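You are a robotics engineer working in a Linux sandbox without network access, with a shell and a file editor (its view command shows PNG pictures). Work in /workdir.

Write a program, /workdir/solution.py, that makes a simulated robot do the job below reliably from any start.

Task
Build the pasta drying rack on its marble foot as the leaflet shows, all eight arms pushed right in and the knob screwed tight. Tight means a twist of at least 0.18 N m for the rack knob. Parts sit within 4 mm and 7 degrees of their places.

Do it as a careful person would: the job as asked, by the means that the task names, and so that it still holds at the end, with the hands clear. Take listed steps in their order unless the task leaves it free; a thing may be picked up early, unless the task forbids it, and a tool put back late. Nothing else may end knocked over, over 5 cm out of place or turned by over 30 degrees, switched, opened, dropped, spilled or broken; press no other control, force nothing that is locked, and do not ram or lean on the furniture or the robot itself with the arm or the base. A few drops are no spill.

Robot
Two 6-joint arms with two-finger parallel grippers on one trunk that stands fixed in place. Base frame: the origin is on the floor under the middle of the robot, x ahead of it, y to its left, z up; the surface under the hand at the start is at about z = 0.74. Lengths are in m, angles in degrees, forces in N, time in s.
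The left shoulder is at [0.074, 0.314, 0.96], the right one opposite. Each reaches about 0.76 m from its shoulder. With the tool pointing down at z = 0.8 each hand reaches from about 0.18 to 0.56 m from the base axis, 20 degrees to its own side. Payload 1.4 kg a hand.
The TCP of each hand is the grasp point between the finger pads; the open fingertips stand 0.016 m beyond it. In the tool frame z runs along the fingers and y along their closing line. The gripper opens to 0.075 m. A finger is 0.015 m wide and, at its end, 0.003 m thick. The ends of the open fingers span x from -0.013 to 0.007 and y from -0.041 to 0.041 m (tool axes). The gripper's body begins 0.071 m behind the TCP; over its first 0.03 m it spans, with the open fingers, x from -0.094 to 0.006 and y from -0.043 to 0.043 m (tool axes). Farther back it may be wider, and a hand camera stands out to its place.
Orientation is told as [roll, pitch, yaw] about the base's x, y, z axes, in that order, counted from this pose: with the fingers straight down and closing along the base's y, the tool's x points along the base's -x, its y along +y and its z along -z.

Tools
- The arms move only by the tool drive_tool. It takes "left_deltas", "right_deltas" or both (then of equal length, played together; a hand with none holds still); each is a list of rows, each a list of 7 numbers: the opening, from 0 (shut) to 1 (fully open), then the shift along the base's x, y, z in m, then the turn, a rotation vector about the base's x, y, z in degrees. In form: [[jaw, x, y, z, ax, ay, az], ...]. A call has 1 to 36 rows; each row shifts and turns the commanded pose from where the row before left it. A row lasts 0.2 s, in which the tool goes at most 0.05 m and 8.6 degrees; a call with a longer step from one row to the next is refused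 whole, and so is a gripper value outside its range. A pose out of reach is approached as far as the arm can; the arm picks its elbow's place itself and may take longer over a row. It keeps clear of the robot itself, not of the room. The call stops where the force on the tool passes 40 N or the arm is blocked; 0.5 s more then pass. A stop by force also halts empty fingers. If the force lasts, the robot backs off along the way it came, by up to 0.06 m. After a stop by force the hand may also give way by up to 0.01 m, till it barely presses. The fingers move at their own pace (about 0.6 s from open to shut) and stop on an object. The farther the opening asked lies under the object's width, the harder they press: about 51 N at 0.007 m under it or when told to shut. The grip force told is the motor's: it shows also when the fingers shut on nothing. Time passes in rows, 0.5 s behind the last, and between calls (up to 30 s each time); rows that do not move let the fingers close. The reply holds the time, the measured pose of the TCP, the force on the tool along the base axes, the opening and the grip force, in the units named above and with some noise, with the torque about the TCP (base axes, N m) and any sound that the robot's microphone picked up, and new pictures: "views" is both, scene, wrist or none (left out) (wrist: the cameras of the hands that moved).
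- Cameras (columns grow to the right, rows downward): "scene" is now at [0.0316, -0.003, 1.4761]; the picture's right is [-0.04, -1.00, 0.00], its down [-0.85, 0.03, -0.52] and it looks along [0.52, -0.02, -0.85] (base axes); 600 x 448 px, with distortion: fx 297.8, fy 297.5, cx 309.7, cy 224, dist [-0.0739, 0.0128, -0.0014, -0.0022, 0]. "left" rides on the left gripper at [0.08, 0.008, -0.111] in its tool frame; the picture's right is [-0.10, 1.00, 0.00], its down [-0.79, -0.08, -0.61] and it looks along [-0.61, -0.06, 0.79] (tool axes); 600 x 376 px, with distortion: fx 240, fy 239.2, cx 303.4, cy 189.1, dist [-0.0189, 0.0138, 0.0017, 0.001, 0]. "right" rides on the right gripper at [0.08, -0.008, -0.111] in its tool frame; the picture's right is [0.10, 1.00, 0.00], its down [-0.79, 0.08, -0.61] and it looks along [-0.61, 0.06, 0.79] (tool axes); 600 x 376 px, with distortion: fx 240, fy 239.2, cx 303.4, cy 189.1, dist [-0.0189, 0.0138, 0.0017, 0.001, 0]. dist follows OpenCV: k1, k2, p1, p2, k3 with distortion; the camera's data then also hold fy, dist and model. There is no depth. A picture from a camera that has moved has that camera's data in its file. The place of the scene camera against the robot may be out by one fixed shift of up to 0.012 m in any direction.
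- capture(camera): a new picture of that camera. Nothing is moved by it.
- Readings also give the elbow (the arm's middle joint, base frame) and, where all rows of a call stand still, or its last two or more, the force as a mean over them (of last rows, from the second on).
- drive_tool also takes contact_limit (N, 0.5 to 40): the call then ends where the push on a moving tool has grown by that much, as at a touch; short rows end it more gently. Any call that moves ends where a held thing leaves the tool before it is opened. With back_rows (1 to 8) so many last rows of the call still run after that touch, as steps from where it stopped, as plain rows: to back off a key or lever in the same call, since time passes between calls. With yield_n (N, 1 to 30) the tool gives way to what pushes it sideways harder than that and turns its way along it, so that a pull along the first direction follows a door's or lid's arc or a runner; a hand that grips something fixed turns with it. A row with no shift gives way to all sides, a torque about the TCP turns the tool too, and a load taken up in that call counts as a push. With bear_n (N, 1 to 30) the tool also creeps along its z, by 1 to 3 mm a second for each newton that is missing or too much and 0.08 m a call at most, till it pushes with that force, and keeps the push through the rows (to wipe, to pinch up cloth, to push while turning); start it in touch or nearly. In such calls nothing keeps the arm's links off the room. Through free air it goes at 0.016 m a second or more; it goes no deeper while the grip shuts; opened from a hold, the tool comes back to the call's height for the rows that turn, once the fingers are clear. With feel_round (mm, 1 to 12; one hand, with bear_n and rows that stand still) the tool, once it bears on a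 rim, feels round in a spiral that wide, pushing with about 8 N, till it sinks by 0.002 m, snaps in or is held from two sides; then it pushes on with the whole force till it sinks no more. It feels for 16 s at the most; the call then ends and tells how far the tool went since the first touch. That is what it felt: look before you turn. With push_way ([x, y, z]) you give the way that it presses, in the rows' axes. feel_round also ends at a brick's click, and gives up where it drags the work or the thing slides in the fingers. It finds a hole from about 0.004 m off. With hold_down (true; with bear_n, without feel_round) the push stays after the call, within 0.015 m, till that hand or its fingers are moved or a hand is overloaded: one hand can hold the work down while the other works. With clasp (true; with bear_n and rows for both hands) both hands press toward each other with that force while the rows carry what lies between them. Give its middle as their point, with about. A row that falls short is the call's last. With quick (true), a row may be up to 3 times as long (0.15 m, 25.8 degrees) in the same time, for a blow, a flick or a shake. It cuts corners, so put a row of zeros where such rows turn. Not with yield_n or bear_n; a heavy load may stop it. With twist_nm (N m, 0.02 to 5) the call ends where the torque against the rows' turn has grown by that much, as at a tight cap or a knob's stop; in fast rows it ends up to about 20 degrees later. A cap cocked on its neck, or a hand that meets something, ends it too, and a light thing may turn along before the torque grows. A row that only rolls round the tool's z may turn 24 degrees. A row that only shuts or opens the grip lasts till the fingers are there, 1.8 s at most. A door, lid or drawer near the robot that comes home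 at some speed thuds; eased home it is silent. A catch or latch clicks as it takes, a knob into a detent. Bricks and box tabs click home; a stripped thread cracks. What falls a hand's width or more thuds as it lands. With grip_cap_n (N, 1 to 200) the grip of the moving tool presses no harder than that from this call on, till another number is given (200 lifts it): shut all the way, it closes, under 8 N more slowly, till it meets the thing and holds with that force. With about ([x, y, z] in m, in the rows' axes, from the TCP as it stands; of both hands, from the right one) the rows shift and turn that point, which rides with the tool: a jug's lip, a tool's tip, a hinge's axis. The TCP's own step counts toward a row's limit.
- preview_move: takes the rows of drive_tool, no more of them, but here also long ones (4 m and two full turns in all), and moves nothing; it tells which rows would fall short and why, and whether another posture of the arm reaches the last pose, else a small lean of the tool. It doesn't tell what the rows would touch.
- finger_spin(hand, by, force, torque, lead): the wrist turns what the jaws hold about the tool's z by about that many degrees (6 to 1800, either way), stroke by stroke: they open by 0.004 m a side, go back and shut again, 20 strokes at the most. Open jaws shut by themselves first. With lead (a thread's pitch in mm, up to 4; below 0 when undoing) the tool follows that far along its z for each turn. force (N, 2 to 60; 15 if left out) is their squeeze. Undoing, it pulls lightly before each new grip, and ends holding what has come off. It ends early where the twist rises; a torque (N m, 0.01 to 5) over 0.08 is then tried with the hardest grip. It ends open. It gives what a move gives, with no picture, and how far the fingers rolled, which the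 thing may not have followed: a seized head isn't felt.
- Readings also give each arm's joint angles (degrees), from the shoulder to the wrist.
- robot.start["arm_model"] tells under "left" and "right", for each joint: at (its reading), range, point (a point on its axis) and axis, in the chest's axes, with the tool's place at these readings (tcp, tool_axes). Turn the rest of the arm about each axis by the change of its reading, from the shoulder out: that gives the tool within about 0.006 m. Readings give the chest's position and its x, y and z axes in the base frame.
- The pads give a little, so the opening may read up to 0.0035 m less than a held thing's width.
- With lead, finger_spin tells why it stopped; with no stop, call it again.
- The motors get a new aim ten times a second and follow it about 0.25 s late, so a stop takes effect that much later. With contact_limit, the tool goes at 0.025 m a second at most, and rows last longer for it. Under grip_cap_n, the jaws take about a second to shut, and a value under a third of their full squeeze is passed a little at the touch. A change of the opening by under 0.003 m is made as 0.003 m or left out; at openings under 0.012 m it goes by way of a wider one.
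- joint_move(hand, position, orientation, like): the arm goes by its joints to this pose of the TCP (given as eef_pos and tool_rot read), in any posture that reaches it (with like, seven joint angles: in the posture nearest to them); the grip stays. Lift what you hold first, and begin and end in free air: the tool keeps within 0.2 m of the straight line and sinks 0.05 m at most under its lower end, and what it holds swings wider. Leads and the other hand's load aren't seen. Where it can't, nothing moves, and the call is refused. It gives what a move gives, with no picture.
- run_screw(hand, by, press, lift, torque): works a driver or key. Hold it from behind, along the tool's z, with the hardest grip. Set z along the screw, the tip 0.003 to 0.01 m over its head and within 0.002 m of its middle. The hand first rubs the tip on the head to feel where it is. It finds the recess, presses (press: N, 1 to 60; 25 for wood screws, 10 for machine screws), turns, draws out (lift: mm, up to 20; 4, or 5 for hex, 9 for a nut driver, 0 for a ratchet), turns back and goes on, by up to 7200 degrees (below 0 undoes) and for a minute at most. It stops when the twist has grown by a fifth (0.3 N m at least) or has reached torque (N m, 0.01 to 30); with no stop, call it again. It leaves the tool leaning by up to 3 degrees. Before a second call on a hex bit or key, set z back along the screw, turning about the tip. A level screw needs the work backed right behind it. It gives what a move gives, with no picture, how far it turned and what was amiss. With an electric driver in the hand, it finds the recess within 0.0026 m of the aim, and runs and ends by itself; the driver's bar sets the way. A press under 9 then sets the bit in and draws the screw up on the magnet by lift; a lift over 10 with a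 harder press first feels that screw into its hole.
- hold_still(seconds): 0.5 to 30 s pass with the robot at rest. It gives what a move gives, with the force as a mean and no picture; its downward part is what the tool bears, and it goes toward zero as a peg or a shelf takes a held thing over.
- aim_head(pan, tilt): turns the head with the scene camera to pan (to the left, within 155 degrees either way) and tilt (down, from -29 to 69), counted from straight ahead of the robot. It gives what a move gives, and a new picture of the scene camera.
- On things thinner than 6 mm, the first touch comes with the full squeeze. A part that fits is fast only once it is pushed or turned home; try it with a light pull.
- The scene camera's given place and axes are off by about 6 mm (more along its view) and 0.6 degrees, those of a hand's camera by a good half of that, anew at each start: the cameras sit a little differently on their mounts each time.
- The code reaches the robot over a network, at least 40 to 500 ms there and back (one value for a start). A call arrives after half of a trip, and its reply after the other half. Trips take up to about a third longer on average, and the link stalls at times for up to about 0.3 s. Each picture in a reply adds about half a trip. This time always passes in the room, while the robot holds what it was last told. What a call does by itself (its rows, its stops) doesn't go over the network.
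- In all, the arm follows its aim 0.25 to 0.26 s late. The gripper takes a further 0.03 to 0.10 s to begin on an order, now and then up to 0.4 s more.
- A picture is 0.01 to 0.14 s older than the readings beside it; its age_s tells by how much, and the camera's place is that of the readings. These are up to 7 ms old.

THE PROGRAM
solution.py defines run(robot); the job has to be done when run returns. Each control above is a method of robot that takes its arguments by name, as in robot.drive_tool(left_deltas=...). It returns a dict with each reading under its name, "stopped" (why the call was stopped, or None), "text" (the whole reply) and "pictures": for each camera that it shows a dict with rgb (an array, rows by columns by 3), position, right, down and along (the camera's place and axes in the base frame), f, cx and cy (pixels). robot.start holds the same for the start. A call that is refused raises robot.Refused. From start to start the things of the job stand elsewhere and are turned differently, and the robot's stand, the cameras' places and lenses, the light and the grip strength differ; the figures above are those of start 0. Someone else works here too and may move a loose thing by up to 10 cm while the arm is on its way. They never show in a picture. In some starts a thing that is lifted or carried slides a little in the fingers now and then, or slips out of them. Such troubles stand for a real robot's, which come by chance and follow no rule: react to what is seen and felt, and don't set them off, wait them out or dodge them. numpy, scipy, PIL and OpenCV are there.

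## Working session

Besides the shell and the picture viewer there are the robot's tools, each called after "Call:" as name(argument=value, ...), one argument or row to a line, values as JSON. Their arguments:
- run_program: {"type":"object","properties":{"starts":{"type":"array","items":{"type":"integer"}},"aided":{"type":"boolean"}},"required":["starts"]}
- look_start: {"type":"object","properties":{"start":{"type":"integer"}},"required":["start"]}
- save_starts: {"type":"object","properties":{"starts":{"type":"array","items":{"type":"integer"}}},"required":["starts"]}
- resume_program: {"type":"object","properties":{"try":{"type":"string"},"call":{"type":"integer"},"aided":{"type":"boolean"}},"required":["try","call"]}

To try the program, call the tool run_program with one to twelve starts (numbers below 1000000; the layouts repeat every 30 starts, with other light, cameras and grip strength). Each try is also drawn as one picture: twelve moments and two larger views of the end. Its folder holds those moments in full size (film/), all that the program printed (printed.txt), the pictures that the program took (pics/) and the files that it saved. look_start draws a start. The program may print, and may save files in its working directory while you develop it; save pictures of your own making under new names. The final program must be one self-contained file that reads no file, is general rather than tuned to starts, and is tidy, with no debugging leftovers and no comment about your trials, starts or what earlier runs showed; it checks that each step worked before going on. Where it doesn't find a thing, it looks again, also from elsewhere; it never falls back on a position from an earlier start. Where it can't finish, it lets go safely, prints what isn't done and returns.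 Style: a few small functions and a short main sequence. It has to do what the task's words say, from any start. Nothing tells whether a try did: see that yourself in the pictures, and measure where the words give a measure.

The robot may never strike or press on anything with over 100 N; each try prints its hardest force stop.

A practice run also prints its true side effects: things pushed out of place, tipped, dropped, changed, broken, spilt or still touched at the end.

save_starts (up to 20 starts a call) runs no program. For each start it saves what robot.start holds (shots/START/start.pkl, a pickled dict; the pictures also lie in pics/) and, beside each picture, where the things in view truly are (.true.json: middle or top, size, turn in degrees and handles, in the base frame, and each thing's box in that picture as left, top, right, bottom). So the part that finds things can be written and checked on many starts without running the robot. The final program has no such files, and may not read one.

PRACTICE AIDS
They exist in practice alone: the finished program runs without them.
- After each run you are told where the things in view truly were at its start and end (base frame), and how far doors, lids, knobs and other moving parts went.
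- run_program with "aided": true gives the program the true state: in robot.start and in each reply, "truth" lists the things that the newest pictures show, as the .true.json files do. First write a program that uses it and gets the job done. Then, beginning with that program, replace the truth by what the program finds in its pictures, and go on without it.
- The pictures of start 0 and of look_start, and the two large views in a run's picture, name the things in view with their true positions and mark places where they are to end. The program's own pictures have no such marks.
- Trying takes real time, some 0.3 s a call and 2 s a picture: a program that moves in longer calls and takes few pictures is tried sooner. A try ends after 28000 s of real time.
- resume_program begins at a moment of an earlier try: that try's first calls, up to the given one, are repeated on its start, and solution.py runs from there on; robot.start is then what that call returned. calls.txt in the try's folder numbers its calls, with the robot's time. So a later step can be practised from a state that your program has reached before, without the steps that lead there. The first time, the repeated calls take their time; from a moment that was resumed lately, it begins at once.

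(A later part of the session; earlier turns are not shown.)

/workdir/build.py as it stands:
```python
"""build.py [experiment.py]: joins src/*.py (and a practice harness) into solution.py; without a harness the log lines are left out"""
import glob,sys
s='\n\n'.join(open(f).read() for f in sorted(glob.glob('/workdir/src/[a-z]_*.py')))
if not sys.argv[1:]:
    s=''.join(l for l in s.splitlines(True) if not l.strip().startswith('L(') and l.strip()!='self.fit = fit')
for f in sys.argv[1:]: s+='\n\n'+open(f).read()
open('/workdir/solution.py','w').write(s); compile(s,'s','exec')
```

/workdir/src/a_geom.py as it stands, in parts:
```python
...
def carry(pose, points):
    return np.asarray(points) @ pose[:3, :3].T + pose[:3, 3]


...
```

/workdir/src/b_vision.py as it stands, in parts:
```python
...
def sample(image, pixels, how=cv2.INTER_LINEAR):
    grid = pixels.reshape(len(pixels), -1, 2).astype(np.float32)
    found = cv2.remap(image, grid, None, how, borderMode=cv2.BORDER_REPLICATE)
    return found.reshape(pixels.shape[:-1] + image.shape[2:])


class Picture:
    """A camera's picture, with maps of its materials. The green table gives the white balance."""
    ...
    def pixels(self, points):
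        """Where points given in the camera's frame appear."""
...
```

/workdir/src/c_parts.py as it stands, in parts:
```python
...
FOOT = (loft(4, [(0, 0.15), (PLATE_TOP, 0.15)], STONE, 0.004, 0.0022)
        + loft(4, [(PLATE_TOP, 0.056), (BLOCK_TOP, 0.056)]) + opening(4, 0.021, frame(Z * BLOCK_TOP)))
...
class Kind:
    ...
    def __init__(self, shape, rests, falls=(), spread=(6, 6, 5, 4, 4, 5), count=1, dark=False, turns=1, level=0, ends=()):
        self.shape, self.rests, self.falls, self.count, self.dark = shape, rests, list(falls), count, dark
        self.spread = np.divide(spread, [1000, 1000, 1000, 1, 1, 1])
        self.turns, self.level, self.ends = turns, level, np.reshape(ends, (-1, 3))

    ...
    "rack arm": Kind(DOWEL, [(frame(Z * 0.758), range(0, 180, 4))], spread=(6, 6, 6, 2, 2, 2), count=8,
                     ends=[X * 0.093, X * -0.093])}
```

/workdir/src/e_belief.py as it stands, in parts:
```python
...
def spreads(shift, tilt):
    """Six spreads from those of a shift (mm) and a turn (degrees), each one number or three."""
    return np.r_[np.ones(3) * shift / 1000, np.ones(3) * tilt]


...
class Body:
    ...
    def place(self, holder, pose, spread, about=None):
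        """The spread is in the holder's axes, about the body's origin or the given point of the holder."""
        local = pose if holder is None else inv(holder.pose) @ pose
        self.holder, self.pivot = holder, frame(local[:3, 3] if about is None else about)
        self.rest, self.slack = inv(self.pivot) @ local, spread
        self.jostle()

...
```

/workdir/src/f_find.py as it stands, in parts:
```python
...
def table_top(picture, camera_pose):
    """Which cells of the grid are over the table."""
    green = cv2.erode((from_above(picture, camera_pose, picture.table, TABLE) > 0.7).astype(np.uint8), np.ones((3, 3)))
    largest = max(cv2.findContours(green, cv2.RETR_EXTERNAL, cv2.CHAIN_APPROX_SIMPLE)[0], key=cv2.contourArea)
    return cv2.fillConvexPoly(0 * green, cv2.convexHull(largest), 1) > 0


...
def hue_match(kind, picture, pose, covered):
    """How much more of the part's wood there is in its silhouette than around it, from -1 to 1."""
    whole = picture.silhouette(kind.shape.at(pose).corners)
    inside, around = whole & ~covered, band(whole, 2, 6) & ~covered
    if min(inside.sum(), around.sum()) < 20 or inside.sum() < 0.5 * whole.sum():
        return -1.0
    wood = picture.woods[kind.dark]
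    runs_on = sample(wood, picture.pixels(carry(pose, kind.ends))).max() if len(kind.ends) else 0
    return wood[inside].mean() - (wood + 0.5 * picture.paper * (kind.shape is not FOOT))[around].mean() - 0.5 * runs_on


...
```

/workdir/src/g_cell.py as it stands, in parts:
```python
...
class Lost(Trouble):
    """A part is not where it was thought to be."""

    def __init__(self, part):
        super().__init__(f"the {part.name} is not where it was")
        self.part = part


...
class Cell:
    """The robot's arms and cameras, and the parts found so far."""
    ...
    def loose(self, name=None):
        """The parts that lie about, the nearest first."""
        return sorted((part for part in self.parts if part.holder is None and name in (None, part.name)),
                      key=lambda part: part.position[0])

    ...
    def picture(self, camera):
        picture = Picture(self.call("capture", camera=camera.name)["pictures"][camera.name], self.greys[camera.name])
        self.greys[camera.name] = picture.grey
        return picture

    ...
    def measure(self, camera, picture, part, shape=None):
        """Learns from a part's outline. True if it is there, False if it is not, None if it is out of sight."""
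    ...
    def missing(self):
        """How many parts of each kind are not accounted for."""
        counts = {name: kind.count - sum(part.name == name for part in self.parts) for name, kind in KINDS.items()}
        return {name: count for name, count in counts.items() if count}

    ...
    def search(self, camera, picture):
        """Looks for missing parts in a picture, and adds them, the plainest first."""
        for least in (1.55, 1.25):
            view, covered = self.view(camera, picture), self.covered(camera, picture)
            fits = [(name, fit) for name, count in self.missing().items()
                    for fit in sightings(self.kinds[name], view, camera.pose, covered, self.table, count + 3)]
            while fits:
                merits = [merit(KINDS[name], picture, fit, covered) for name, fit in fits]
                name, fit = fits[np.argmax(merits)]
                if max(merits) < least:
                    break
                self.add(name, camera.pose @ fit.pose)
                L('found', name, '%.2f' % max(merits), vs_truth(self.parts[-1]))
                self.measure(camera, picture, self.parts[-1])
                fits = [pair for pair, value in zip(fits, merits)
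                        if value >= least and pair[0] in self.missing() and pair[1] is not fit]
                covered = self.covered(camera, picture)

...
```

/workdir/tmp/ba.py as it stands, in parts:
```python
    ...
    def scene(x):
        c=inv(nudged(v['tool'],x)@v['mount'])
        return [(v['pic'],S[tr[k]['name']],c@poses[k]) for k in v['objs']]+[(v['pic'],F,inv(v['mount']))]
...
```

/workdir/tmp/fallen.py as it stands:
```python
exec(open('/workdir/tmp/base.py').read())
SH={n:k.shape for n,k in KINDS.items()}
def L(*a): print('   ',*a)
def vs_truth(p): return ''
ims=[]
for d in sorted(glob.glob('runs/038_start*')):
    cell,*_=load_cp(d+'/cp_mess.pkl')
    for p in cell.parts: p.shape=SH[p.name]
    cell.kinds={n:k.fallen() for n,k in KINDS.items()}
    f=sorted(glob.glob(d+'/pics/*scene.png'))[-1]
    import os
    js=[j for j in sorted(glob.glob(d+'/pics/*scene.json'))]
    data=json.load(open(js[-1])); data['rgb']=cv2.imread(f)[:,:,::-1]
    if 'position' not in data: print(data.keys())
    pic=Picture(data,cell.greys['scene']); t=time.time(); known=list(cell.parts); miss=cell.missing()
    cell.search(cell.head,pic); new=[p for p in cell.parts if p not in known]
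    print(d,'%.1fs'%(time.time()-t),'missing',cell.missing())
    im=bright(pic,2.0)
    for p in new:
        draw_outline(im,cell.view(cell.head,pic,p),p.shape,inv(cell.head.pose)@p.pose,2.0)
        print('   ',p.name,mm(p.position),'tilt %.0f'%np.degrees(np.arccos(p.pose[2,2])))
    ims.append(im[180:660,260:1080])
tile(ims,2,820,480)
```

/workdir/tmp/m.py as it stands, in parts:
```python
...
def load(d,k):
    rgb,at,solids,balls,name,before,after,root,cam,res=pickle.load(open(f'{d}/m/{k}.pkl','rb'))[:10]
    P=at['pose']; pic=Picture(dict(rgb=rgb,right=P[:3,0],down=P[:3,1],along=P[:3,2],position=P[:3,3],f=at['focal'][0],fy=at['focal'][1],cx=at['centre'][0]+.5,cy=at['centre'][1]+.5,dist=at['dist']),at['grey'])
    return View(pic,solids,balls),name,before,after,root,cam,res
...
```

```bash
cd /workdir && python3 - <<'EOF'
def sub(p,a,b):
    s=open(p).read(); assert s.count(a)==1,(p,a,s.count(a)); open(p,'w').write(s.replace(a,b))
sub('src/g_cell.py','''                self.measure(camera, picture, self.parts[-1])
''','''                if not self.measure(camera, picture, self.parts[-1]):
                    self.parts.pop()
''')
EOF
cat >> tmp/fallen.py <<'EOF'
EOF
sed -i "s/^ims=\[\]/ims=[]\n_m=Cell.measure\ndef mz(s,c,p,part,sh=None):\n    r=_m(s,c,p,part,sh); print('      q',part.name,r,round(s.fit.quality,2)); return r\nCell.measure=mz/" tmp/fallen.py; timeout 300 python3 tmp/fallen.py | grep -E "runs|rack arm"
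```

```text
    found rack arm 1.77 
      q rack arm True 0.93
    found rack arm 1.25 
      q rack arm True 0.96
runs/038_start313 3.1s missing {}
    rack arm (316.7 146.9 752.6) tilt 0
    rack arm (391.8 222.2 753.4) tilt 3
    found rack arm 1.66 
      q rack arm True 0.99
runs/038_start314 5.0s missing {}
    rack arm (324.1 244.0 760.4) tilt 1
    found rack arm 1.49 
      q rack arm True 1.0
    found rack arm 1.80 
      q rack arm True 1.0
runs/038_start315 3.2s missing {}
    rack arm (410.3 259.0 759.2) tilt 1
    rack arm (382.3 263.9 778.6) tilt 2
    found rack arm 1.98 
      q rack arm True 0.91
runs/038_start316 3.1s missing {'rack knob': 1}
    rack arm (477.3 223.5 770.9) tilt 2
    found rack arm 1.66 
      q rack arm False 0.5
    found rack arm 1.68 
      q rack arm False 0.51
    found rack arm 1.49 
      q rack arm False 0.53
runs/038_start320 4.0s missing {'wooden spacer': 1, 'rack arm': 2}
    found rack arm 1.75 
      q rack arm True 1.0
runs/038_start322 2.2s missing {}
    rack arm (367.3 206.5 776.6) tilt 1
    found rack arm 1.64 
      q rack arm True 0.95
runs/038_start324 2.9s missing {}
    rack arm (440.5 238.0 758.6) tilt 2
    found rack arm 1.31 
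      q rack arm True 0.81
runs/038_start327 3.3s missing {}
    rack arm (456.1 332.0 754.6) tilt 1
```

```bash
cd /workdir && python3 - <<'EOF'
def sub(p,a,b):
    s=open(p).read(); assert s.count(a)==1,(p,a,s.count(a)); open(p,'w').write(s.replace(a,b))
sub('src/g_cell.py','''                if not self.measure(camera, picture, self.parts[-1]):
                    self.parts.pop()
''','''                self.measure(camera, picture, self.parts[-1])
''')
sub('src/c_parts.py',"turns, level, np.reshape(ends, (-1, 3))","turns, level, ends")
sub('src/c_parts.py',"ends=[X * 0.093, X * -0.093])}","ends=np.outer((1, -1), np.linspace(0.093, 0.126, 4))[..., None] * X)}")
sub('src/f_find.py',"runs_on = sample(wood, picture.pixels(carry(pose, kind.ends))).max() if len(kind.ends) else 0","runs_on = sample(wood, picture.pixels(carry(pose, kind.ends))).mean(1).max() if len(kind.ends) else 0")
sub('src/f_find.py',"[around].mean() - 0.5 * runs_on","[around].mean() - 0.9 * runs_on")
EOF
timeout 300 python3 tmp/fallen.py | grep -E "runs|found rack arm"; ls shots | tr '\n' ' '
cat > tmp/regress.py <<'EOF'
exec(open('/workdir/tmp/base.py').read())
import os
M=[]
def L(*a): M.append((a[1],float(a[2])))
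def vs_truth(p): return ''
for d in sorted(glob.glob('shots/*'),key=lambda d:int(d[6:]))[int(sys.argv[1])::3]:
    st=pickle.load(open(d+'/start.pkl','rb')); cell=Cell(types.SimpleNamespace(start=st)); M.clear()
    pic=Picture(st['pictures']['scene']); cell.head.place(None,pic.pose,spreads(7,0.6)); cell.table=table_top(pic,pic.pose); cell.search(cell.head,pic)
    T=json.load(open(glob.glob(d+'/**/*scene.true.json',recursive=True)[0])); T=T['things'] if isinstance(T,dict) else T
    tr=[t.get('centre',t.get('middle')) for t in T if t['name']=='rack arm']; ds=cell.loose('rack arm')
    print(d,len(tr),len(ds),'worst %.0f'%(1000*cdist([p.position for p in ds],tr).min(1).max()),'least merit',min(m for n,m in M if n=='rack arm'),cell.missing(),flush=True)
EOF
for k in 0 1 2; do timeout 500 python3 tmp/regress.py $k > tmp/reg$k.txt 2>&1 & done; wait; cat tmp/reg?.txt
```

```text
    found rack arm 1.77 
    found rack arm 1.38 
runs/038_start313 3.5s missing {}
    found rack arm 1.66 
runs/038_start314 5.4s missing {}
    found rack arm 1.49 
    found rack arm 1.80 
runs/038_start315 3.5s missing {}
    found rack arm 1.98 
runs/038_start316 3.4s missing {'rack knob': 1}
runs/038_start320 3.9s missing {'wooden spacer': 1, 'rack arm': 2}
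    found rack arm 1.75 
runs/038_start322 2.1s missing {}
    found rack arm 1.64 
runs/038_start324 2.9s missing {}
runs/038_start327 3.2s missing {'rack arm': 1}
0 1 10 11 12 13 14 15 16 17 18 19 2 20 21 22 23 24 25 26 27 28 29 3 4 5 6 7 8 9 shots/0 8 8 worst 17 least merit 1.44 {}
shots/3 8 8 worst 7 least merit 1.68 {}
shots/6 8 8 worst 13 least merit 1.64 {}
shots/9 8 8 worst 17 least merit 1.43 {}
shots/12 8 8 worst 35 least merit 1.51 {}
shots/15 8 8 worst 30 least merit 1.45 {}
shots/18 8 8 worst 14 least merit 1.37 {}
shots/21 8 6 worst 19 least merit 1.28 {'rack post': 1, 'light hub': 1, 'rack arm': 2}
shots/24 8 8 worst 15 least merit 1.49 {}
shots/27 8 6 worst 25 least merit 1.44 {'rack arm': 2}
shots/1 8 8 worst 23 least merit 1.52 {'light hub': 1}
shots/4 8 5 worst 12 least merit 1.28 {'light hub': 1, 'rack arm': 3}
shots/7 8 8 worst 23 least merit 1.59 {}
shots/10 8 8 worst 10 least merit 1.66 {}
shots/13 8 8 worst 12 least merit 1.64 {'marble foot': 1}
shots/16 8 8 worst 22 least merit 1.41 {'light hub': 1}
shots/19 8 8 worst 21 least merit 1.51 {'light hub': 1, 'dark hub': 1, 'wooden spacer': 1}
shots/22 8 8 worst 16 least merit 1.38 {}
shots/25 8 7 worst 13 least merit 1.4 {'marble foot': 1, 'light hub': 1, 'rack arm': 1}
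shots/28 8 5 worst 24 least merit 1.44 {'rack arm': 3}
shots/2 8 8 worst 26 least merit 1.37 {}
shots/5 8 5 worst 18 least merit 1.3 {'wooden spacer': 1, 'rack arm': 3}
shots/8 8 8 worst 11 least merit 1.56 {}
shots/11 8 7 worst 9 least merit 1.56 {'rack arm': 1}
shots/14 8 6 worst 15 least merit 1.41 {'marble foot': 1, 'light hub': 1, 'rack arm': 2}
shots/17 8 7 worst 6 least merit 1.31 {'rack arm': 1}
shots/20 8 8 worst 9 least merit 1.56 {}
shots/23 8 6 worst 23 least merit 1.47 {'rack arm': 2}
shots/26 8 8 worst 9 least merit 1.46 {}
shots/29 8 8 worst 16 least merit 1.71 {'light hub': 1, 'dark hub': 1}
```

```bash
cd /workdir && python3 - <<'EOF'
def sub(p,a,b):
    s=open(p).read(); assert s.count(a)==1,(p,a,s.count(a)); open(p,'w').write(s.replace(a,b))
sub('src/c_parts.py',"np.linspace(0.093, 0.126, 4)","np.linspace(0.092, 0.14, 9)")
sub('src/f_find.py','''    runs_on = sample(wood, picture.pixels(carry(pose, kind.ends))).mean(1).max() if len(kind.ends) else 0
    return wood[inside].mean() - (wood + 0.5 * picture.paper * (kind.shape is not FOOT))[around].mean() - 0.9 * runs_on
''','''    match = wood[inside].mean() - (wood + 0.5 * picture.paper * (kind.shape is not FOOT))[around].mean()
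    if len(kind.ends):  # a piece of a longer strip is no dowel
        beyond = picture.pixels(carry(pose, kind.ends))
        shown = sample((~covered).astype(np.float32), beyond)
        match -= 0.9 * ((sample(wood, beyond) * shown).sum(1) / np.maximum(shown.sum(1), 2)).max()
    return match
''')
EOF
timeout 300 python3 tmp/fallen.py | grep -E "runs|found rack arm"; for k in 0 1 2; do timeout 500 python3 tmp/regress.py $k > tmp/reg$k.txt 2>&1 & done; wait; cat tmp/reg?.txt | cut -c1-42 | paste - - -
```

```text
    found rack arm 1.77 
    found rack arm 1.62 
runs/038_start313 3.2s missing {}
    found rack arm 1.66 
runs/038_start314 5.0s missing {}
    found rack arm 1.49 
    found rack arm 1.80 
runs/038_start315 3.2s missing {}
    found rack arm 1.98 
runs/038_start316 3.1s missing {'rack knob': 1}
    found rack arm 1.55 
runs/038_start320 3.8s missing {'wooden spacer': 1, 'rack arm': 1}
    found rack arm 1.75 
runs/038_start322 2.2s missing {}
    found rack arm 1.64 
runs/038_start324 2.9s missing {}
    found rack arm 1.65 
runs/038_start327 2.7s missing {}
shots/0 8 8 worst 17 least merit 1.44 {}	shots/3 8 8 worst 7 least merit 1.68 {}	shots/6 8 8 worst 13 least merit 1.64 {}
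shots/9 8 8 worst 17 least merit 1.43 {}	shots/12 8 8 worst 35 least merit 1.51 {}	shots/15 8 8 worst 30 least merit 1.45 {}
shots/18 8 8 worst 14 least merit 1.37 {}	shots/21 8 6 worst 19 least merit 1.28 {'r	shots/24 8 8 worst 15 least merit 1.49 {}
shots/27 8 6 worst 25 least merit 1.44 {'r	shots/1 8 8 worst 23 least merit 1.52 {'li	shots/4 8 5 worst 12 least merit 1.28 {'li
shots/7 8 8 worst 23 least merit 1.59 {}	shots/10 8 8 worst 10 least merit 1.66 {}	shots/13 8 8 worst 12 least merit 1.64 {'m
shots/16 8 8 worst 22 least merit 1.41 {'l	shots/19 8 8 worst 21 least merit 1.51 {'l	shots/22 8 8 worst 16 least merit 1.38 {}
shots/25 8 7 worst 13 least merit 1.4 {'ma	shots/28 8 5 worst 24 least merit 1.44 {'r	shots/2 8 8 worst 26 least merit 1.37 {}
shots/5 8 5 worst 18 least merit 1.3 {'woo	shots/8 8 8 worst 11 least merit 1.56 {}	shots/11 8 7 worst 9 least merit 1.56 {'ra
shots/14 8 6 worst 15 least merit 1.41 {'m	shots/17 8 7 worst 6 least merit 1.31 {'ra	shots/20 8 8 worst 9 least merit 1.56 {}
shots/23 8 6 worst 23 least merit 1.47 {'r	shots/26 8 8 worst 9 least merit 1.46 {}	shots/29 8 8 worst 16 least merit 1.71 {'l
```

```bash
cd /workdir && timeout 300 python3 tmp/fallen.py | grep -E "runs|rack arm \(" | head -30 | paste -s | sed 's/runs/\nruns/g' | cut -c1-200; python3 -c "
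import cv2
im=cv2.imread('tmp/a.png'); cv2.imwrite('tmp/a.png',cv2.hconcat([im[200:480,60:360],im[1640:1920,820:1120],im[1120:1400,0:300]]))"
```

```text
runs/038_start313 3.4s missing {}	    rack arm (316.7 146.9 752.6) tilt 0	    rack arm (367.8 174.9 777.4) tilt 1	
runs/038_start314 5.2s missing {}	    rack arm (324.1 244.0 760.4) tilt 1	
runs/038_start315 3.6s missing {}	    rack arm (410.3 259.0 759.2) tilt 1	    rack arm (382.3 263.9 778.6) tilt 2	
runs/038_start316 3.5s missing {'rack knob': 1}	    rack arm (477.3 223.5 770.9) tilt 2	
runs/038_start320 4.1s missing {'wooden spacer': 1, 'rack arm': 1}	    rack arm (475.6 184.8 757.8) tilt 2	
runs/038_start322 2.3s missing {}	    rack arm (367.3 206.5 776.6) tilt 1	
runs/038_start324 3.2s missing {}	    rack arm (440.5 238.0 758.6) tilt 2	
runs/038_start327 3.1s missing {}	    rack arm (428.3 201.2 756.8) tilt 1
```

View /workdir/tmp/a.png

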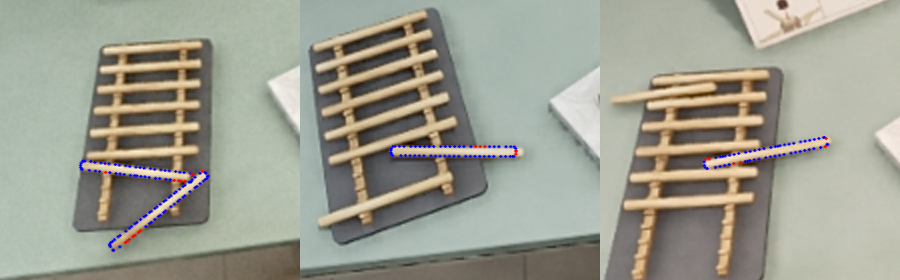

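```bash
cd /workdir && python3 build.py exp/harness.py exp/drop2.py
```

```text
(no output)
```

Call:
run_program(
  starts=[313,314,315,320,323,324],
  aided=true,
)

```text
start 313: the program ran to its end; ended at 732 s after 282 calls; force stops 0; side effects: none; picture: runs/039_start313/film.png
truly, at the start (base frame, m): marble foot middle [0.552, -0.186, 0.766], turned -93.0 degrees; rack post middle [0.457, -0.346, 0.772], turned -90.0 degrees; light hub middle [0.597, -0.477, 0.763], turned 45.0 degrees; rack arm middle [0.323, 0.178, 0.764], turned -94.0 degrees; rack arm middle [0.358, 0.176, 0.764], turned -94.0 degrees; rack arm middle [0.398, 0.173, 0.764], turned -94.0 degrees; rack arm middle [0.436, 0.171, 0.764], turned -94.0 degrees; dark hub middle [0.463, -0.407, 0.763], turned 98.0 degrees; rack arm middle [0.474, 0.168, 0.764], turned -94.0 degrees; rack arm middle [0.512, 0.165, 0.764], turned -94.0 degrees; rack arm middle [0.55, 0.163, 0.764], turned -94.0 degrees; rack arm middle [0.588, 0.16, 0.764], turned -94.0 degrees; wooden spacer middle [0.334, -0.495, 0.768], turned 126.0 degrees; wooden washer middle [0.418, -0.481, 0.76], turned 90.0 degrees; rack knob middle [0.28, -0.441, 0.759], turned 37.0 degrees; arm board middle [0.454, 0.169, 0.751], turned -94.0 degrees
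truly, at the end (base frame, m): marble foot middle [0.456, -0.117, 0.766], turned -68.0 degrees; rack post middle [0.463, -0.346, 0.772], turned -90.0 degrees; light hub middle [0.597, -0.477, 0.763], turned 45.0 degrees; rack arm middle [0.319, 0.186, 0.764], turned -93.0 degrees; rack arm middle [0.356, 0.185, 0.764], turned -93.0 degrees; rack arm middle [0.394, 0.181, 0.764], turned -93.0 degrees; rack arm middle [0.432, 0.18, 0.764], turned -93.0 degrees; dark hub middle [0.447, -0.423, 0.763], turned 98.0 degrees; rack arm middle [0.497, 0.167, 0.764], turned -104.0 degrees; rack arm middle [0.517, 0.169, 0.764], turned -104.0 degrees; rack arm middle [0.546, 0.174, 0.764], turned -93.0 degrees; rack arm middle [0.585, 0.171, 0.764], turned -93.0 degrees; wooden spacer middle [0.311, -0.148, 0.76], turned 104.0 degrees; wooden washer middle [0.476, -0.393, 0.769], turned -137.0 degrees; rack knob middle [0.373, -0.173, 0.755], turned 60.0 degrees; hub board middle [0.458, -0.421, 0.753], turned -90.0 degrees
done

start 314: the program ran to its end; ended at 777 s after 343 calls; force stops 6, the hardest at 61 N; side effects: none; picture: runs/039_start314/film.png
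truly, at the start (base frame, m): marble foot middle [0.549, -0.127, 0.766], turned -73.0 degrees; rack post middle [0.44, -0.289, 0.772], turned -94.0 degrees; light hub middle [0.619, -0.476, 0.759], turned 4.0 degrees; rack arm middle [0.309, 0.231, 0.764], turned -82.0 degrees; rack arm middle [0.345, 0.236, 0.764], turned -82.0 degrees; rack arm middle [0.385, 0.241, 0.764], turned -82.0 degrees; rack arm middle [0.422, 0.246, 0.764], turned -82.0 degrees; dark hub middle [0.32, -0.347, 0.763], turned -27.0 degrees; rack arm middle [0.46, 0.252, 0.764], turned -82.0 degrees; rack arm middle [0.497, 0.257, 0.764], turned -82.0 degrees; rack arm middle [0.535, 0.262, 0.764], turned -82.0 degrees; rack arm middle [0.573, 0.267, 0.764], turned -82.0 degrees; wooden spacer middle [0.488, -0.365, 0.768], turned 157.0 degrees; wooden washer middle [0.392, -0.421, 0.76], turned 86.0 degrees; rack knob middle [0.292, -0.439, 0.763], turned -109.0 degrees; hub board middle [0.436, -0.364, 0.753], turned -94.0 degrees
truly, at the end (base frame, m): marble foot middle [0.471, -0.038, 0.766], turned -57.0 degrees; rack post middle [0.315, -0.006, 0.754], turned -11.0 degrees; light hub middle [0.367, -0.191, 0.755], turned 85.0 degrees; rack arm middle [0.309, 0.231, 0.764], turned -82.0 degrees; rack arm middle [0.345, 0.236, 0.764], turned -82.0 degrees; rack arm middle [0.385, 0.241, 0.764], turned -82.0 degrees; rack arm middle [0.422, 0.246, 0.764], turned -82.0 degrees; dark hub middle [0.32, -0.347, 0.763], turned -27.0 degrees; rack arm middle [0.46, 0.252, 0.764], turned -82.0 degrees; rack arm middle [0.497, 0.257, 0.764], turned -82.0 degrees; rack arm middle [0.535, 0.262, 0.764], turned -82.0 degrees; rack arm middle [0.573, 0.267, 0.764], turned -82.0 degrees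; wooden spacer middle [0.345, -0.111, 0.757], turned 95.0 degrees; wooden washer middle [0.511, -0.217, 0.744], turned 67.0 degrees; rack knob middle [0.289, -0.163, 0.756], turned 64.0 degrees; hub board middle [0.436, -0.364, 0.753], turned -94.0 degrees
done

start 315: the program ran to its end; ended at 543 s after 267 calls; force stops 0; side effects: pasta spacer on the floor; picture: runs/039_start315/film.png
truly, at the start (base frame, m): marble foot middle [0.516, -0.114, 0.766], turned -74.0 degrees; rack post middle [0.48, -0.36, 0.772], turned -86.0 degrees; light hub middle [0.62, -0.51, 0.763], turned 25.0 degrees; rack arm middle [0.362, 0.249, 0.764], turned -95.0 degrees; rack arm middle [0.398, 0.246, 0.764], turned -95.0 degrees; rack arm middle [0.438, 0.242, 0.764], turned -95.0 degrees; rack arm middle [0.476, 0.239, 0.764], turned -95.0 degrees; dark hub middle [0.528, -0.513, 0.763], turned 105.0 degrees; rack arm middle [0.513, 0.236, 0.764], turned -95.0 degrees; rack arm middle [0.551, 0.233, 0.764], turned -95.0 degrees; rack arm middle [0.589, 0.23, 0.764], turned -95.0 degrees; rack arm middle [0.627, 0.226, 0.764], turned -95.0 degrees; wooden spacer middle [0.448, -0.415, 0.768], turned 94.0 degrees; wooden washer middle [0.45, -0.498, 0.76], turned 94.0 degrees; rack knob middle [0.353, -0.454, 0.763], turned -174.0 degrees; hub board middle [0.486, -0.435, 0.753], turned -86.0 degrees
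truly, at the end (base frame, m): marble foot middle [0.452, -0.086, 0.766], turned -63.0 degrees; rack post middle [0.468, -0.216, 0.754], turned -78.0 degrees; light hub middle [0.614, -0.505, 0.763], turned 27.0 degrees; rack arm middle [0.362, 0.249, 0.764], turned -95.0 degrees; rack arm middle [0.398, 0.246, 0.764], turned -95.0 degrees; rack arm middle [0.438, 0.242, 0.764], turned -95.0 degrees; rack arm middle [0.476, 0.239, 0.764], turned -95.0 degrees; dark hub middle [0.345, -0.189, 0.755], turned -165.0 degrees; rack arm middle [0.513, 0.236, 0.764], turned -95.0 degrees; rack arm middle [0.551, 0.233, 0.764], turned -95.0 degrees; rack arm middle [0.589, 0.23, 0.764], turned -95.0 degrees; rack arm middle [0.627, 0.226, 0.764], turned -95.0 degrees; wooden spacer middle [1.341, -1.479, 0.017], turned 114.0 degrees; wooden washer middle [0.509, -0.337, 0.752], turned -92.0 degrees; rack knob middle [0.331, -0.442, 0.763], turned -172.0 degrees; hub board middle [0.477, -0.435, 0.753], turned -84.0 degrees
done

start 320: the program ran to its end; ended at 779 s after 302 calls; force stops 0; side effects: none; picture: runs/039_start320/film.png
truly, at the start (base frame, m): marble foot middle [0.511, 0.016, 0.766], turned -92.0 degrees; rack post middle [0.443, -0.335, 0.772], turned -81.0 degrees; light hub middle [0.676, -0.349, 0.755], turned -175.0 degrees; rack arm middle [0.339, 0.283, 0.764], turned -94.0 degrees; rack arm middle [0.374, 0.28, 0.764], turned -94.0 degrees; rack arm middle [0.414, 0.277, 0.764], turned -94.0 degrees; rack arm middle [0.452, 0.274, 0.764], turned -94.0 degrees; dark hub middle [0.485, -0.391, 0.763], turned 105.0 degrees; rack arm middle [0.49, 0.272, 0.764], turned -94.0 degrees; rack arm middle [0.528, 0.269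, 0.764], turned -94.0 degrees; rack arm middle [0.566, 0.266, 0.764], turned -94.0 degrees; rack arm middle [0.604, 0.263, 0.764], turned -94.0 degrees; wooden spacer middle [0.368, -0.237, 0.76], turned 151.0 degrees; wooden washer middle [0.426, -0.474, 0.76], turned 99.0 degrees; rack knob middle [0.32, -0.455, 0.763], turned 13.0 degrees; arm board middle [0.47, 0.273, 0.751], turned -94.0 degrees
truly, at the end (base frame, m): 
done

start 323: the program ran to its end; ended at 793 s after 313 calls; force stops 0; side effects: none; picture: runs/039_start323/film.png
truly, at the start (base frame, m): marble foot middle [0.52, 0.066, 0.766], turned -92.0 degrees; rack post middle [0.492, -0.262, 0.772], turned -92.0 degrees; light hub middle [0.734, -0.188, 0.755], turned 7.0 degrees; rack arm middle [0.4, 0.397, 0.764], turned -111.0 degrees; rack arm middle [0.434, 0.384, 0.764], turned -111.0 degrees; rack arm middle [0.471, 0.37, 0.764], turned -111.0 degrees; rack arm middle [0.507, 0.356, 0.764], turned -111.0 degrees; dark hub middle [0.523, -0.408, 0.763], turned -92.0 degrees; rack arm middle [0.542, 0.343, 0.764], turned -111.0 degrees; rack arm middle [0.578, 0.33, 0.764], turned -111.0 degrees; rack arm middle [0.613, 0.316, 0.764], turned -111.0 degrees; rack arm middle [0.649, 0.303, 0.764], turned -111.0 degrees; wooden spacer middle [0.498, -0.188, 0.76], turned 44.0 degrees; wooden washer middle [0.448, -0.396, 0.76], turned 88.0 degrees; rack knob middle [0.367, -0.417, 0.763], turned 159.0 degrees; hub board middle [0.49, -0.337, 0.753], turned -92.0 degrees
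truly, at the end (base frame, m): marble foot middle [0.458, -0.012, 0.766], turned -54.0 degrees; rack post middle [0.747, -0.104, 0.754], turned -89.0 degrees; light hub middle [0.374, -0.513, 0.755], turned -36.0 degrees; rack arm middle [0.4, 0.397, 0.764], turned -111.0 degrees; rack arm middle [0.434, 0.384, 0.764], turned -111.0 degrees; rack arm middle [0.471, 0.37, 0.764], turned -111.0 degrees; rack arm middle [0.507, 0.356, 0.764], turned -111.0 degrees; dark hub middle [0.523, -0.408, 0.763], turned -92.0 degrees; rack arm middle [0.542, 0.343, 0.764], turned -111.0 degrees; rack arm middle [0.578, 0.33, 0.764], turned -111.0 degrees; rack arm middle [0.613, 0.316, 0.764], turned -111.0 degrees; rack arm middle [0.649, 0.303, 0.764], turned -111.0 degrees; wooden spacer middle [0.345, -0.115, 0.76], turned 2.0 degrees; wooden washer middle [0.509, -0.227, 0.758], turned 131.0 degrees; rack knob middle [0.319, -0.054, 0.755], turned -71.0 degrees; hub board middle [0.49, -0.337, 0.753], turned -92.0 degrees
done

start 324: the program ran to its end; ended at 772 s after 358 calls; force stops 0; side effects: none; picture: runs/039_start324/film.png
truly, at the start (base frame, m): marble foot middle [0.545, -0.059, 0.766], turned -51.0 degrees; rack post middle [0.515, -0.375, 0.772], turned -95.0 degrees; light hub middle [0.65, -0.521, 0.763], turned 151.0 degrees; rack arm middle [0.383, 0.22, 0.764], turned -93.0 degrees; rack arm middle [0.418, 0.218, 0.764], turned -93.0 degrees; rack arm middle [0.458, 0.216, 0.764], turned -93.0 degrees; rack arm middle [0.496, 0.213, 0.764], turned -93.0 degrees; dark hub middle [0.539, -0.523, 0.763], turned -95.0 degrees; rack arm middle [0.534, 0.211, 0.764], turned -93.0 degrees; rack arm middle [0.572, 0.209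, 0.764], turned -93.0 degrees; rack arm middle [0.61, 0.207, 0.764], turned -93.0 degrees; rack arm middle [0.648, 0.205, 0.764], turned -93.0 degrees; wooden spacer middle [0.562, -0.288, 0.76], turned -143.0 degrees; wooden washer middle [0.465, -0.507, 0.76], turned 85.0 degrees; rack knob middle [0.37, -0.493, 0.763], turned -17.0 degrees; hub board middle [0.509, -0.45, 0.753], turned -95.0 degrees
truly, at the end (base frame, m): marble foot middle [0.437, -0.106, 0.766], turned -63.0 degrees; rack post middle [0.466, -0.263, 0.754], turned 59.0 degrees; light hub middle [0.323, -0.179, 0.766], turned -141.0 degrees; rack arm middle [0.383, 0.22, 0.764], turned -93.0 degrees; rack arm middle [0.418, 0.218, 0.764], turned -93.0 degrees; rack arm middle [0.458, 0.216, 0.764], turned -93.0 degrees; rack arm middle [0.496, 0.213, 0.764], turned -93.0 degrees; dark hub middle [0.539, -0.523, 0.763], turned -95.0 degrees; rack arm middle [0.534, 0.211, 0.764], turned -93.0 degrees; rack arm middle [0.572, 0.209, 0.764], turned -93.0 degrees; rack arm middle [0.61, 0.207, 0.764], turned -93.0 degrees; rack arm middle [0.648, 0.205, 0.764], turned -93.0 degrees; wooden spacer middle [0.359, -0.291, 0.76], turned -116.0 degrees; wooden washer middle [0.48, -0.439, 0.752], turned 89.0 degrees; rack knob middle [0.346, 0.022, 0.755], turned -172.0 degrees; hub board middle [0.51, -0.451, 0.753], turned -95.0 degrees
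done
```

```bash
cd /workdir && for d in runs/039_start*; do echo "## $d"; grep -E 'DROP|GAVE|REGRAB|TROUBLE|force on|blocked' $d/log.txt | sed -E "s/^\[([0-9]+) [0-9]+s\]/\1/; s/'grab', 'take', //; s/TROUBLE //; s/share.*->//; s/the right arm has no way to reach there/noway/; s/ is not where it was//" | cut -c1-135; done
```

```text
## runs/039_start313
64 DROP rack post  [([0.463, -0.346, 0.772], -90.0, 90)]
77 REGRAB rack post est-true (2.6 -6.8 2.9) yaw -90.0 tilt 90
97 DROP rack knob  [([0.373, -0.172, 0.755], 60.0, 180)]
111 REGRAB rack knob est-true (9.4 -2.8 2.1) yaw 60.0 tilt 180
131 DROP wooden spacer  [([0.309, -0.147, 0.76], 104.0, 0)]
145 REGRAB wooden spacer est-true (6.3 -6.1 0.1) yaw 104.0 tilt 0
164 DROP dark hub  [([0.448, -0.423, 0.763], 98.0, 0)]
177 REGRAB dark hub est-true (4.3 -7.9 2.7) yaw 99.0 tilt 1
197 DROP wooden washer  [([0.476, -0.393, 0.769], -137.0, 120)]
206 OutOfReach('noway') ['pick_up', 'cheapest']
214 OutOfReach('noway') ['rearrange', 'pick_up', 'cheapest']
220 OutOfReach('noway') ['rearrange', 'pick_up', 'cheapest']
226 OutOfReach('noway') ['rearrange', 'pick_up', 'cheapest']
232 OutOfReach('noway') ['rearrange', 'pick_up', 'cheapest']
257 Lost('the wooden washer') ['pick_up', 'shut_on']
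277 Trouble('the wooden washer was not found') ['find']
277 GAVE UP wooden washer the wooden washer was not found
## runs/039_start314
65 DROP rack post  [([0.571, -0.202, 0.754], -89.0, 90)]
68 OutOfReach('noway') ['pick_up', 'cheapest']
86 OutOfReach('noway') ['pick_up', 'cheapest']
102     R 1r (0.0 0.0 0.0 | 0.0 0.0 0.0) -> (307.5 -32.0 757.1) F[-0.17, 5.27, 29.96] T[0.0, -0.11, 0.03] gap 0.0323   stopped in row 1
103 Lost('the rack post') ['pick_up', 'shut_on']
116     R 1r (0.0 0.0 0.0 | 0.0 0.0 0.0) -> (303.1 -40.7 757.6) F[3.47, 7.91, 27.04] T[0.04, -0.06, 0.04] gap 0.0343   stopped in row 1
117 Lost('the rack post') ['pick_up', 'shut_on']
133 REGRAB rack post est-true (-10.5 7.4 4.1) yaw -11.0 tilt 90
153 DROP rack knob  [([0.29, -0.163, 0.756], 64.0, 172)]
167 REGRAB rack knob est-true (-8.1 12.9 2.8) yaw 64.0 tilt 173
187 DROP wooden spacer  [([0.377, -0.166, 0.757], 77.0, 90)]
190 OutOfReach('noway') ['pick_up', 'cheapest']
208 OutOfReach('noway') ['pick_up', 'cheapest']
226 REGRAB wooden spacer est-true (-10.7 4.1 -0.1) yaw 140.0 tilt 0
249 DROP light hub  [([0.367, -0.19, 0.755], 85.0, 0)]
262 REGRAB light hub est-true (-11.8 6.3 1.4) yaw 85.0 tilt 0
282 DROP wooden washer  [([0.505, -0.214, 0.744], 70.0, 0)]
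290     R 5r (12.5 23.0 -24.7 | 0.7 -0.4 -0.6) -> (498.2 -223.9 758.0) F[2.9, -0.5, 0.2] T[0.05, 0.09, -0.01] gap 0.062   stopped in ro
290 Trouble('the right arm was stopped: stopped in row 4 (right hand): the force on the tool passed its limit at 40 N (the readings are
300     R 3r (0.9 1.9 -2.6 | -0.1 -0.5 0.5) -> (501.2 -221.9 756.5) F[-13.42, -19.28, 32.01] T[-0.05, -0.07, -0.1] gap 0.062   stopped 
300 Trouble('the right arm was stopped: stopped in row 3 (right hand): the force on the tool passed its limit at 42 N (the readings are
308     R 5r (25.9 7.7 -25.8 | -0.1 0.2 0.1) -> (491.0 -216.5 757.6) F[-27.81, -9.42, 43.28] T[0.1, 0.05, 0.07] gap 0.0617   stopped in
308 Trouble('the right arm was stopped: stopped in row 5 (right hand): the force on the tool passed its limit at 61 N (the readings are
319     R 3r (0.8 1.4 -1.6 | -0.1 -0.4 0.3) -> (500.5 -224.0 755.7) F[-16.16, -18.05, 31.72] T[-0.02, -0.12, -0.15] gap 0.062   stopped
319 Trouble('the right arm was stopped: stopped in row 3 (right hand): the force on the tool passed its limit at 41 N (the readings are
335 REGRAB wooden washer est-true (-12.3 7.7 1.6) yaw 68.0 tilt 6
## runs/039_start315
63 DROP rack post  [([0.577, -0.303, 0.758], -87.0, 90)]
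66 OutOfReach('noway') ['pick_up', 'cheapest']
87 OutOfReach('noway') ['pick_up', 'cheapest']
104 REGRAB rack post est-true (5.9 5.5 3.9) yaw -79.0 tilt 90
123 DROP rack knob  [([0.34, -0.435, 0.763], -174.0, 0)]
136 REGRAB rack knob est-true (10.2 5.5 0.5) yaw -174.0 tilt 0
156 DROP wooden spacer  [([0.393, -0.42, 0.765], 98.0, 90)]
159 OutOfReach('noway') ['pick_up', 'cheapest']
177 Trouble('the right arm was stopped: out of reach') ['rearrange', 'put_down', 'glide']
190 REGRAB wooden spacer est-true (9.5 5.3 -0.1) yaw 133.0 tilt 180
211 DROP dark hub  [([0.345, -0.19, 0.755], -166.0, 0)]
224 REGRAB dark hub est-true (8.7 7.2 -0.1) yaw -165.0 tilt 1
245 DROP wooden washer  [([0.512, -0.337, 0.752], -88.0, 180)]
261 REGRAB wooden washer est-true (10.6 7.6 0.1) yaw -92.0 tilt 176
## runs/039_start320
67 DROP rack post  [([0.517, -0.26, 0.755], 84.0, 90)]
80 REGRAB rack post est-true (1.7 -2.9 1.7) yaw 84.0 tilt 90
101 DROP rack knob  [([0.375, -0.128, 0.755], 84.0, 180)]
115 REGRAB rack knob est-true (2.0 -5.8 10.8) yaw 84.0 tilt 177
136 DROP wooden spacer  [([0.296, -0.146, 0.757], -114.0, 90)]
140 OutOfReach('noway') ['pick_up', 'cheapest']
161 Trouble('the right arm was stopped: out of reach') ['rearrange', 'put_down', 'glide']
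174 REGRAB wooden spacer est-true (1.8 -5.7 1.4) yaw 39.0 tilt 180
193 DROP dark hub  [([0.485, -0.391, 0.763], 105.0, 0)]
206 REGRAB dark hub est-true (-34.5 7.1 73.7) yaw 105.0 tilt 0
226 DROP wooden washer  []
235 OutOfReach('noway') ['pick_up', 'cheapest']
243 OutOfReach('noway') ['rearrange', 'pick_up', 'cheapest']
249 OutOfReach('noway') ['rearrange', 'pick_up', 'cheapest']
266 OutOfReach('noway') ['rearrange', 'pick_up', 'cheapest']
278 OutOfReach('noway') ['rearrange', 'pick_up', 'cheapest']
284 OutOfReach('noway') ['rearrange', 'pick_up', 'cheapest']
301 OutOfReach('noway') ['rearrange', 'pick_up', 'cheapest']
301 GAVE UP wooden washer noway
## runs/039_start323
68 DROP rack post  [([0.747, -0.104, 0.754], -89.0, 90)]
71 OutOfReach('noway') ['pick_up', 'cheapest']
76 OutOfReach('noway') ['rearrange', 'pick_up', 'cheapest']
80 OutOfReach('noway') ['rearrange', 'pick_up', 'cheapest']
84 OutOfReach('noway') ['rearrange', 'pick_up', 'cheapest']
88 OutOfReach('noway') ['rearrange', 'pick_up', 'cheapest']
92 OutOfReach('noway') ['rearrange', 'pick_up', 'cheapest']
96 OutOfReach('noway') ['rearrange', 'pick_up', 'cheapest']
96 GAVE UP rack post noway
114 DROP rack knob  [([0.358, -0.137, 0.757], -9.0, 90)]
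117 OutOfReach('noway') ['pick_up', 'cheapest']
138 OutOfReach('noway') ['pick_up', 'cheapest']
155 REGRAB rack knob est-true (2.3 -14.7 1.6) yaw -72.0 tilt 0
174 DROP wooden spacer  [([0.496, -0.12, 0.757], -16.0, 90)]
177 OutOfReach('noway') ['pick_up', 'cheapest']
195 OutOfReach('noway') ['pick_up', 'cheapest']
214 OutOfReach('noway') ['pick_up', 'cheapest']
231 REGRAB wooden spacer est-true (2.1 -14.7 1.4) yaw 6.0 tilt 0
251 DROP light hub  [([0.383, -0.166, 0.77], -87.0, 90)]
254 OutOfReach('noway') ['pick_up', 'cheapest']
272 OutOfReach('noway') ['pick_up', 'cheapest']
286 REGRAB light hub est-true (0.2 -12.9 4.6) yaw -36.0 tilt 0
306 DROP wooden washer  [([0.509, -0.227, 0.758], 131.0, 45)]
311 OutOfReach('noway') ['find', 'watch', 'cheapest']
312 OutOfReach('noway') ['find', 'watch', 'cheapest']
312 OutOfReach('noway') ['find', 'watch', 'cheapest']
312 OutOfReach('noway') ['find', 'watch', 'cheapest']
312 OutOfReach('noway') ['find', 'watch', 'cheapest']
312 OutOfReach('noway') ['find', 'watch', 'cheapest']
312 OutOfReach('noway') ['find', 'watch', 'cheapest']
312 GAVE UP wooden washer noway
## runs/039_start324
51 OutOfReach('noway') ['pick_up', 'cheapest']
68 DROP rack post  [([0.571, -0.327, 0.754], -9.0, 90)]
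71 OutOfReach('noway') ['pick_up', 'cheapest']
92 OutOfReach('noway') ['pick_up', 'cheapest']
115 OutOfReach('noway') ['pick_up', 'cheapest']
132 REGRAB rack post est-true (12.0 -7.3 3.6) yaw 86.0 tilt 90
152 DROP rack knob  [([0.352, -0.182, 0.757], 81.0, 90)]
163 Lost('the rack knob') ['pick_up', 'shut_on']
174 Lost('the rack knob') ['pick_up', 'shut_on']
195 Trouble('the right arm was stopped: out of reach') ['rearrange', 'put_down', 'glide']
209 REGRAB rack knob est-true (10.9 -2.4 2.8) yaw -172.0 tilt 9
229 DROP wooden spacer  [([0.346, -0.169, 0.757], -67.0, 90)]
232 OutOfReach('noway') ['pick_up', 'cheapest']
250 OutOfReach('noway') ['pick_up', 'cheapest']
265 REGRAB wooden spacer est-true (11.7 -5.1 1.3) yaw -115.0 tilt 0
286 DROP light hub  [([0.323, -0.179, 0.766], -141.0, 25)]
299 REGRAB light hub est-true (12.4 -5.5 1.9) yaw -141.0 tilt 25
322 DROP wooden washer  [([0.482, -0.435, 0.752], 94.0, 0)]
336 Lost('the wooden washer') ['pick_up', 'shut_on']
352 REGRAB wooden washer est-true (14.7 -7.1 1.3) yaw 89.0 tilt 6
```

```bash
cd /workdir && sed -n '/^\[203 /,/^\[207 /p' runs/039_start320/log.txt | cut -c1-170 | head -12; ls runs/039_start320/pics | grep scene.png | tail -30 | tr '\n' ' '; sed -n '/^\[283 /,/^\[290 /p' runs/039_start314/log.txt | grep -v "None q" | grep -v "rack arm\|hub\|post\|foot\|knob\|spacer" | cut -c1-200;  sed -n '/^\[306 /,/^\[312 /p' runs/039_start323/log.txt | grep washer | cut -c1-170 | head; python3 - <<'EOF'
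import glob,cv2,numpy as np
fs=sorted(glob.glob('/workdir/runs/039_start320/pics/*scene.png'))
k=[i for i,f in enumerate(fs) if int(f.split('/')[-1][:3])>=190][:1][0] if any(int(f.split('/')[-1][:3])>=190 for f in fs) else len(fs)-6
ims=[cv2.imread(f) for f in (fs[k],fs[min(k+3,len(fs)-1)],fs[-1])]+[cv2.imread(sorted(glob.glob('/workdir/runs/039_start%d/pics/*scene.png'%s))[-1]) for s in (313,323,315)]
cv2.imwrite('/workdir/tmp/a.png',np.vstack([np.hstack(ims[:3]),np.hstack(ims[3:])]))
EOF
```

```text
[203 473s]     R 1r (0.0 0.0 0.0 | 0.0 0.0 0.0) -> (464.3 -386.0 780.6) F[-0.61, 0.22, 0.35] T[0.02, 0.05, 0.0] gap 0.0594    
[204 475s]     R 9r (-16.8 5.2 64.1 | -0.0 -0.0 0.0) -> (446.1 -380.6 843.1) F[1.56, -0.55, -2.32] T[0.01, -0.04, 0.0] gap 0.0594    
[205 475s] #329 right sees dark hub: True q0.93 n203 |x|0.5 step (-0.3 0.2 -0.0 | 0.0 -0.2 -0.1) est-true (-34.5 7.1 73.7) yaw 105.0 tilt 0
[206 475s] REGRAB dark hub est-true (-34.5 7.1 73.7) yaw 105.0 tilt 0
[207 478s]     R 5r (18.4 -5.6 -22.4 | -0.1 -0.2 -0.1) -> (463.6 -386.2 820.9) F[-3.42, 1.05, 0.39] T[0.03, 0.01, -0.05] gap 0.0594    
000_scene.png 004_scene.png 045_scene.png 085_scene.png 086_scene.png 100_scene.png 124_scene.png 125_scene.png 139_scene.png 162_scene.png 163_scene.png 176_scene.png 204_scene.png 224_scene.png 225_scene.png 237_scene.png 258_scene.png 259_scene.png 276_scene.png 282_scene.png 288_scene.png 299_scene.png 305_scene.png 311_scene.png 317_scene.png 323_scene.png 334_scene.png 335_scene.png [283 662s] found wooden washer 1.77 est-true (-17.7 8.4 10.8) yaw 70.0 tilt 0
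[283 662s] #458 scene sees wooden washer: True q0.96 n48 |x|0.2 step (0.6 -0.2 -1.0 | 0.1 0.4 -0.2) est-true (-17.1 8.2 9.7) yaw 70.0 tilt 0
[284 670s]     R 31r (246.6 347.5 -118.0 | -2.8 -8.9 62.5) -> (446.1 -219.8 871.3) F[-0.07, 0.19, 1.81] T[0.0, 0.02, 0.02] gap 0.075    
[285 670s] #471 right sees wooden washer: True q0.95 n94 |x|2.0 step (7.0 -3.7 -10.6 | -3.0 -2.5 1.4) est-true (-10.1 4.8 -1.1) yaw 70.0 tilt 0
[286 676s]     R 13r (27.6 -48.6 -66.8 | 15.3 -16.7 47.5) -> (473.6 -269.7 803.7) F[-0.47, 0.36, 1.7] T[-0.02, 0.04, 0.0] gap 0.062    
[287 676s] #474 right sees wooden washer: True q0.88 n96 |x|0.7 step (0.2 0.2 0.9 | 0.2 -0.6 0.1) est-true (-10.1 4.8 -1.0) yaw 70.0 tilt 0
[288 678s]     R 5r (14.3 26.1 -26.4 | 0.5 -0.9 0.5) -> (487.9 -242.6 777.7) F[-3.62, 0.18, 1.86] T[0.05, -0.01, 0.03] gap 0.062    
[289 678s] #475 right sees wooden washer: True q0.87 n100 |x|1.5 step (-0.7 0.5 1.0 | 0.7 -0.3 -0.3) est-true (-10.3 4.8 -0.7) yaw 70.0 tilt 0
[290 680s]     R 5r (12.5 23.0 -24.7 | 0.7 -0.4 -0.6) -> (498.2 -223.9 758.0) F[2.9, -0.5, 0.2] T[0.05, 0.09, -0.01] gap 0.062   stopped in row 4 (right hand): the force on the tool passed its limit a
[306 776s] DROP wooden washer share 0.41 from (517.1 -250.2 911.5) -> [([0.509, -0.227, 0.758], 131.0, 45)]
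[306 776s] === checkpoint washer call 306
[307 776s] found wooden washer 1.40 est-true (-12.1 -14.2 16.2) yaw 131.0 tilt 45
[307 776s] #590 scene sees wooden washer: True q0.72 n53 |x|1.2 step (4.2 5.1 0.9 | -8.8 1.9 -0.7) est-true (-8.0 -9.2 17.0) yaw 131.0 tilt 45
[309 784s] #598 right sees wooden washer: False q0.42 n91 |x|1.5 step (5.0 -3.6 -8.4 | -3.9 2.4 0.9) est-true (-8.0 -9.2 17.0) yaw 131.0 tilt 45
[309 784s] found wooden washer 1.65 est-true (103.1 576.6 -1.3) yaw 131.0 tilt 45
[309 784s] #606 right sees wooden washer: True q0.87 n40 |x|0.6 step (1.1 -0.9 -0.5 | 1.2 6.1 -1.1) est-true (104.2 575.7 -1.8) yaw 131.0 tilt 45
[311 788s] #619 right sees wooden washer: None q0.00 n0 |x|0.0 step (0.0 0.0 0.0 | 0.0 0.0 0.0) est-true (104.2 575.7 -1.8) yaw 131.0 tilt 45
```

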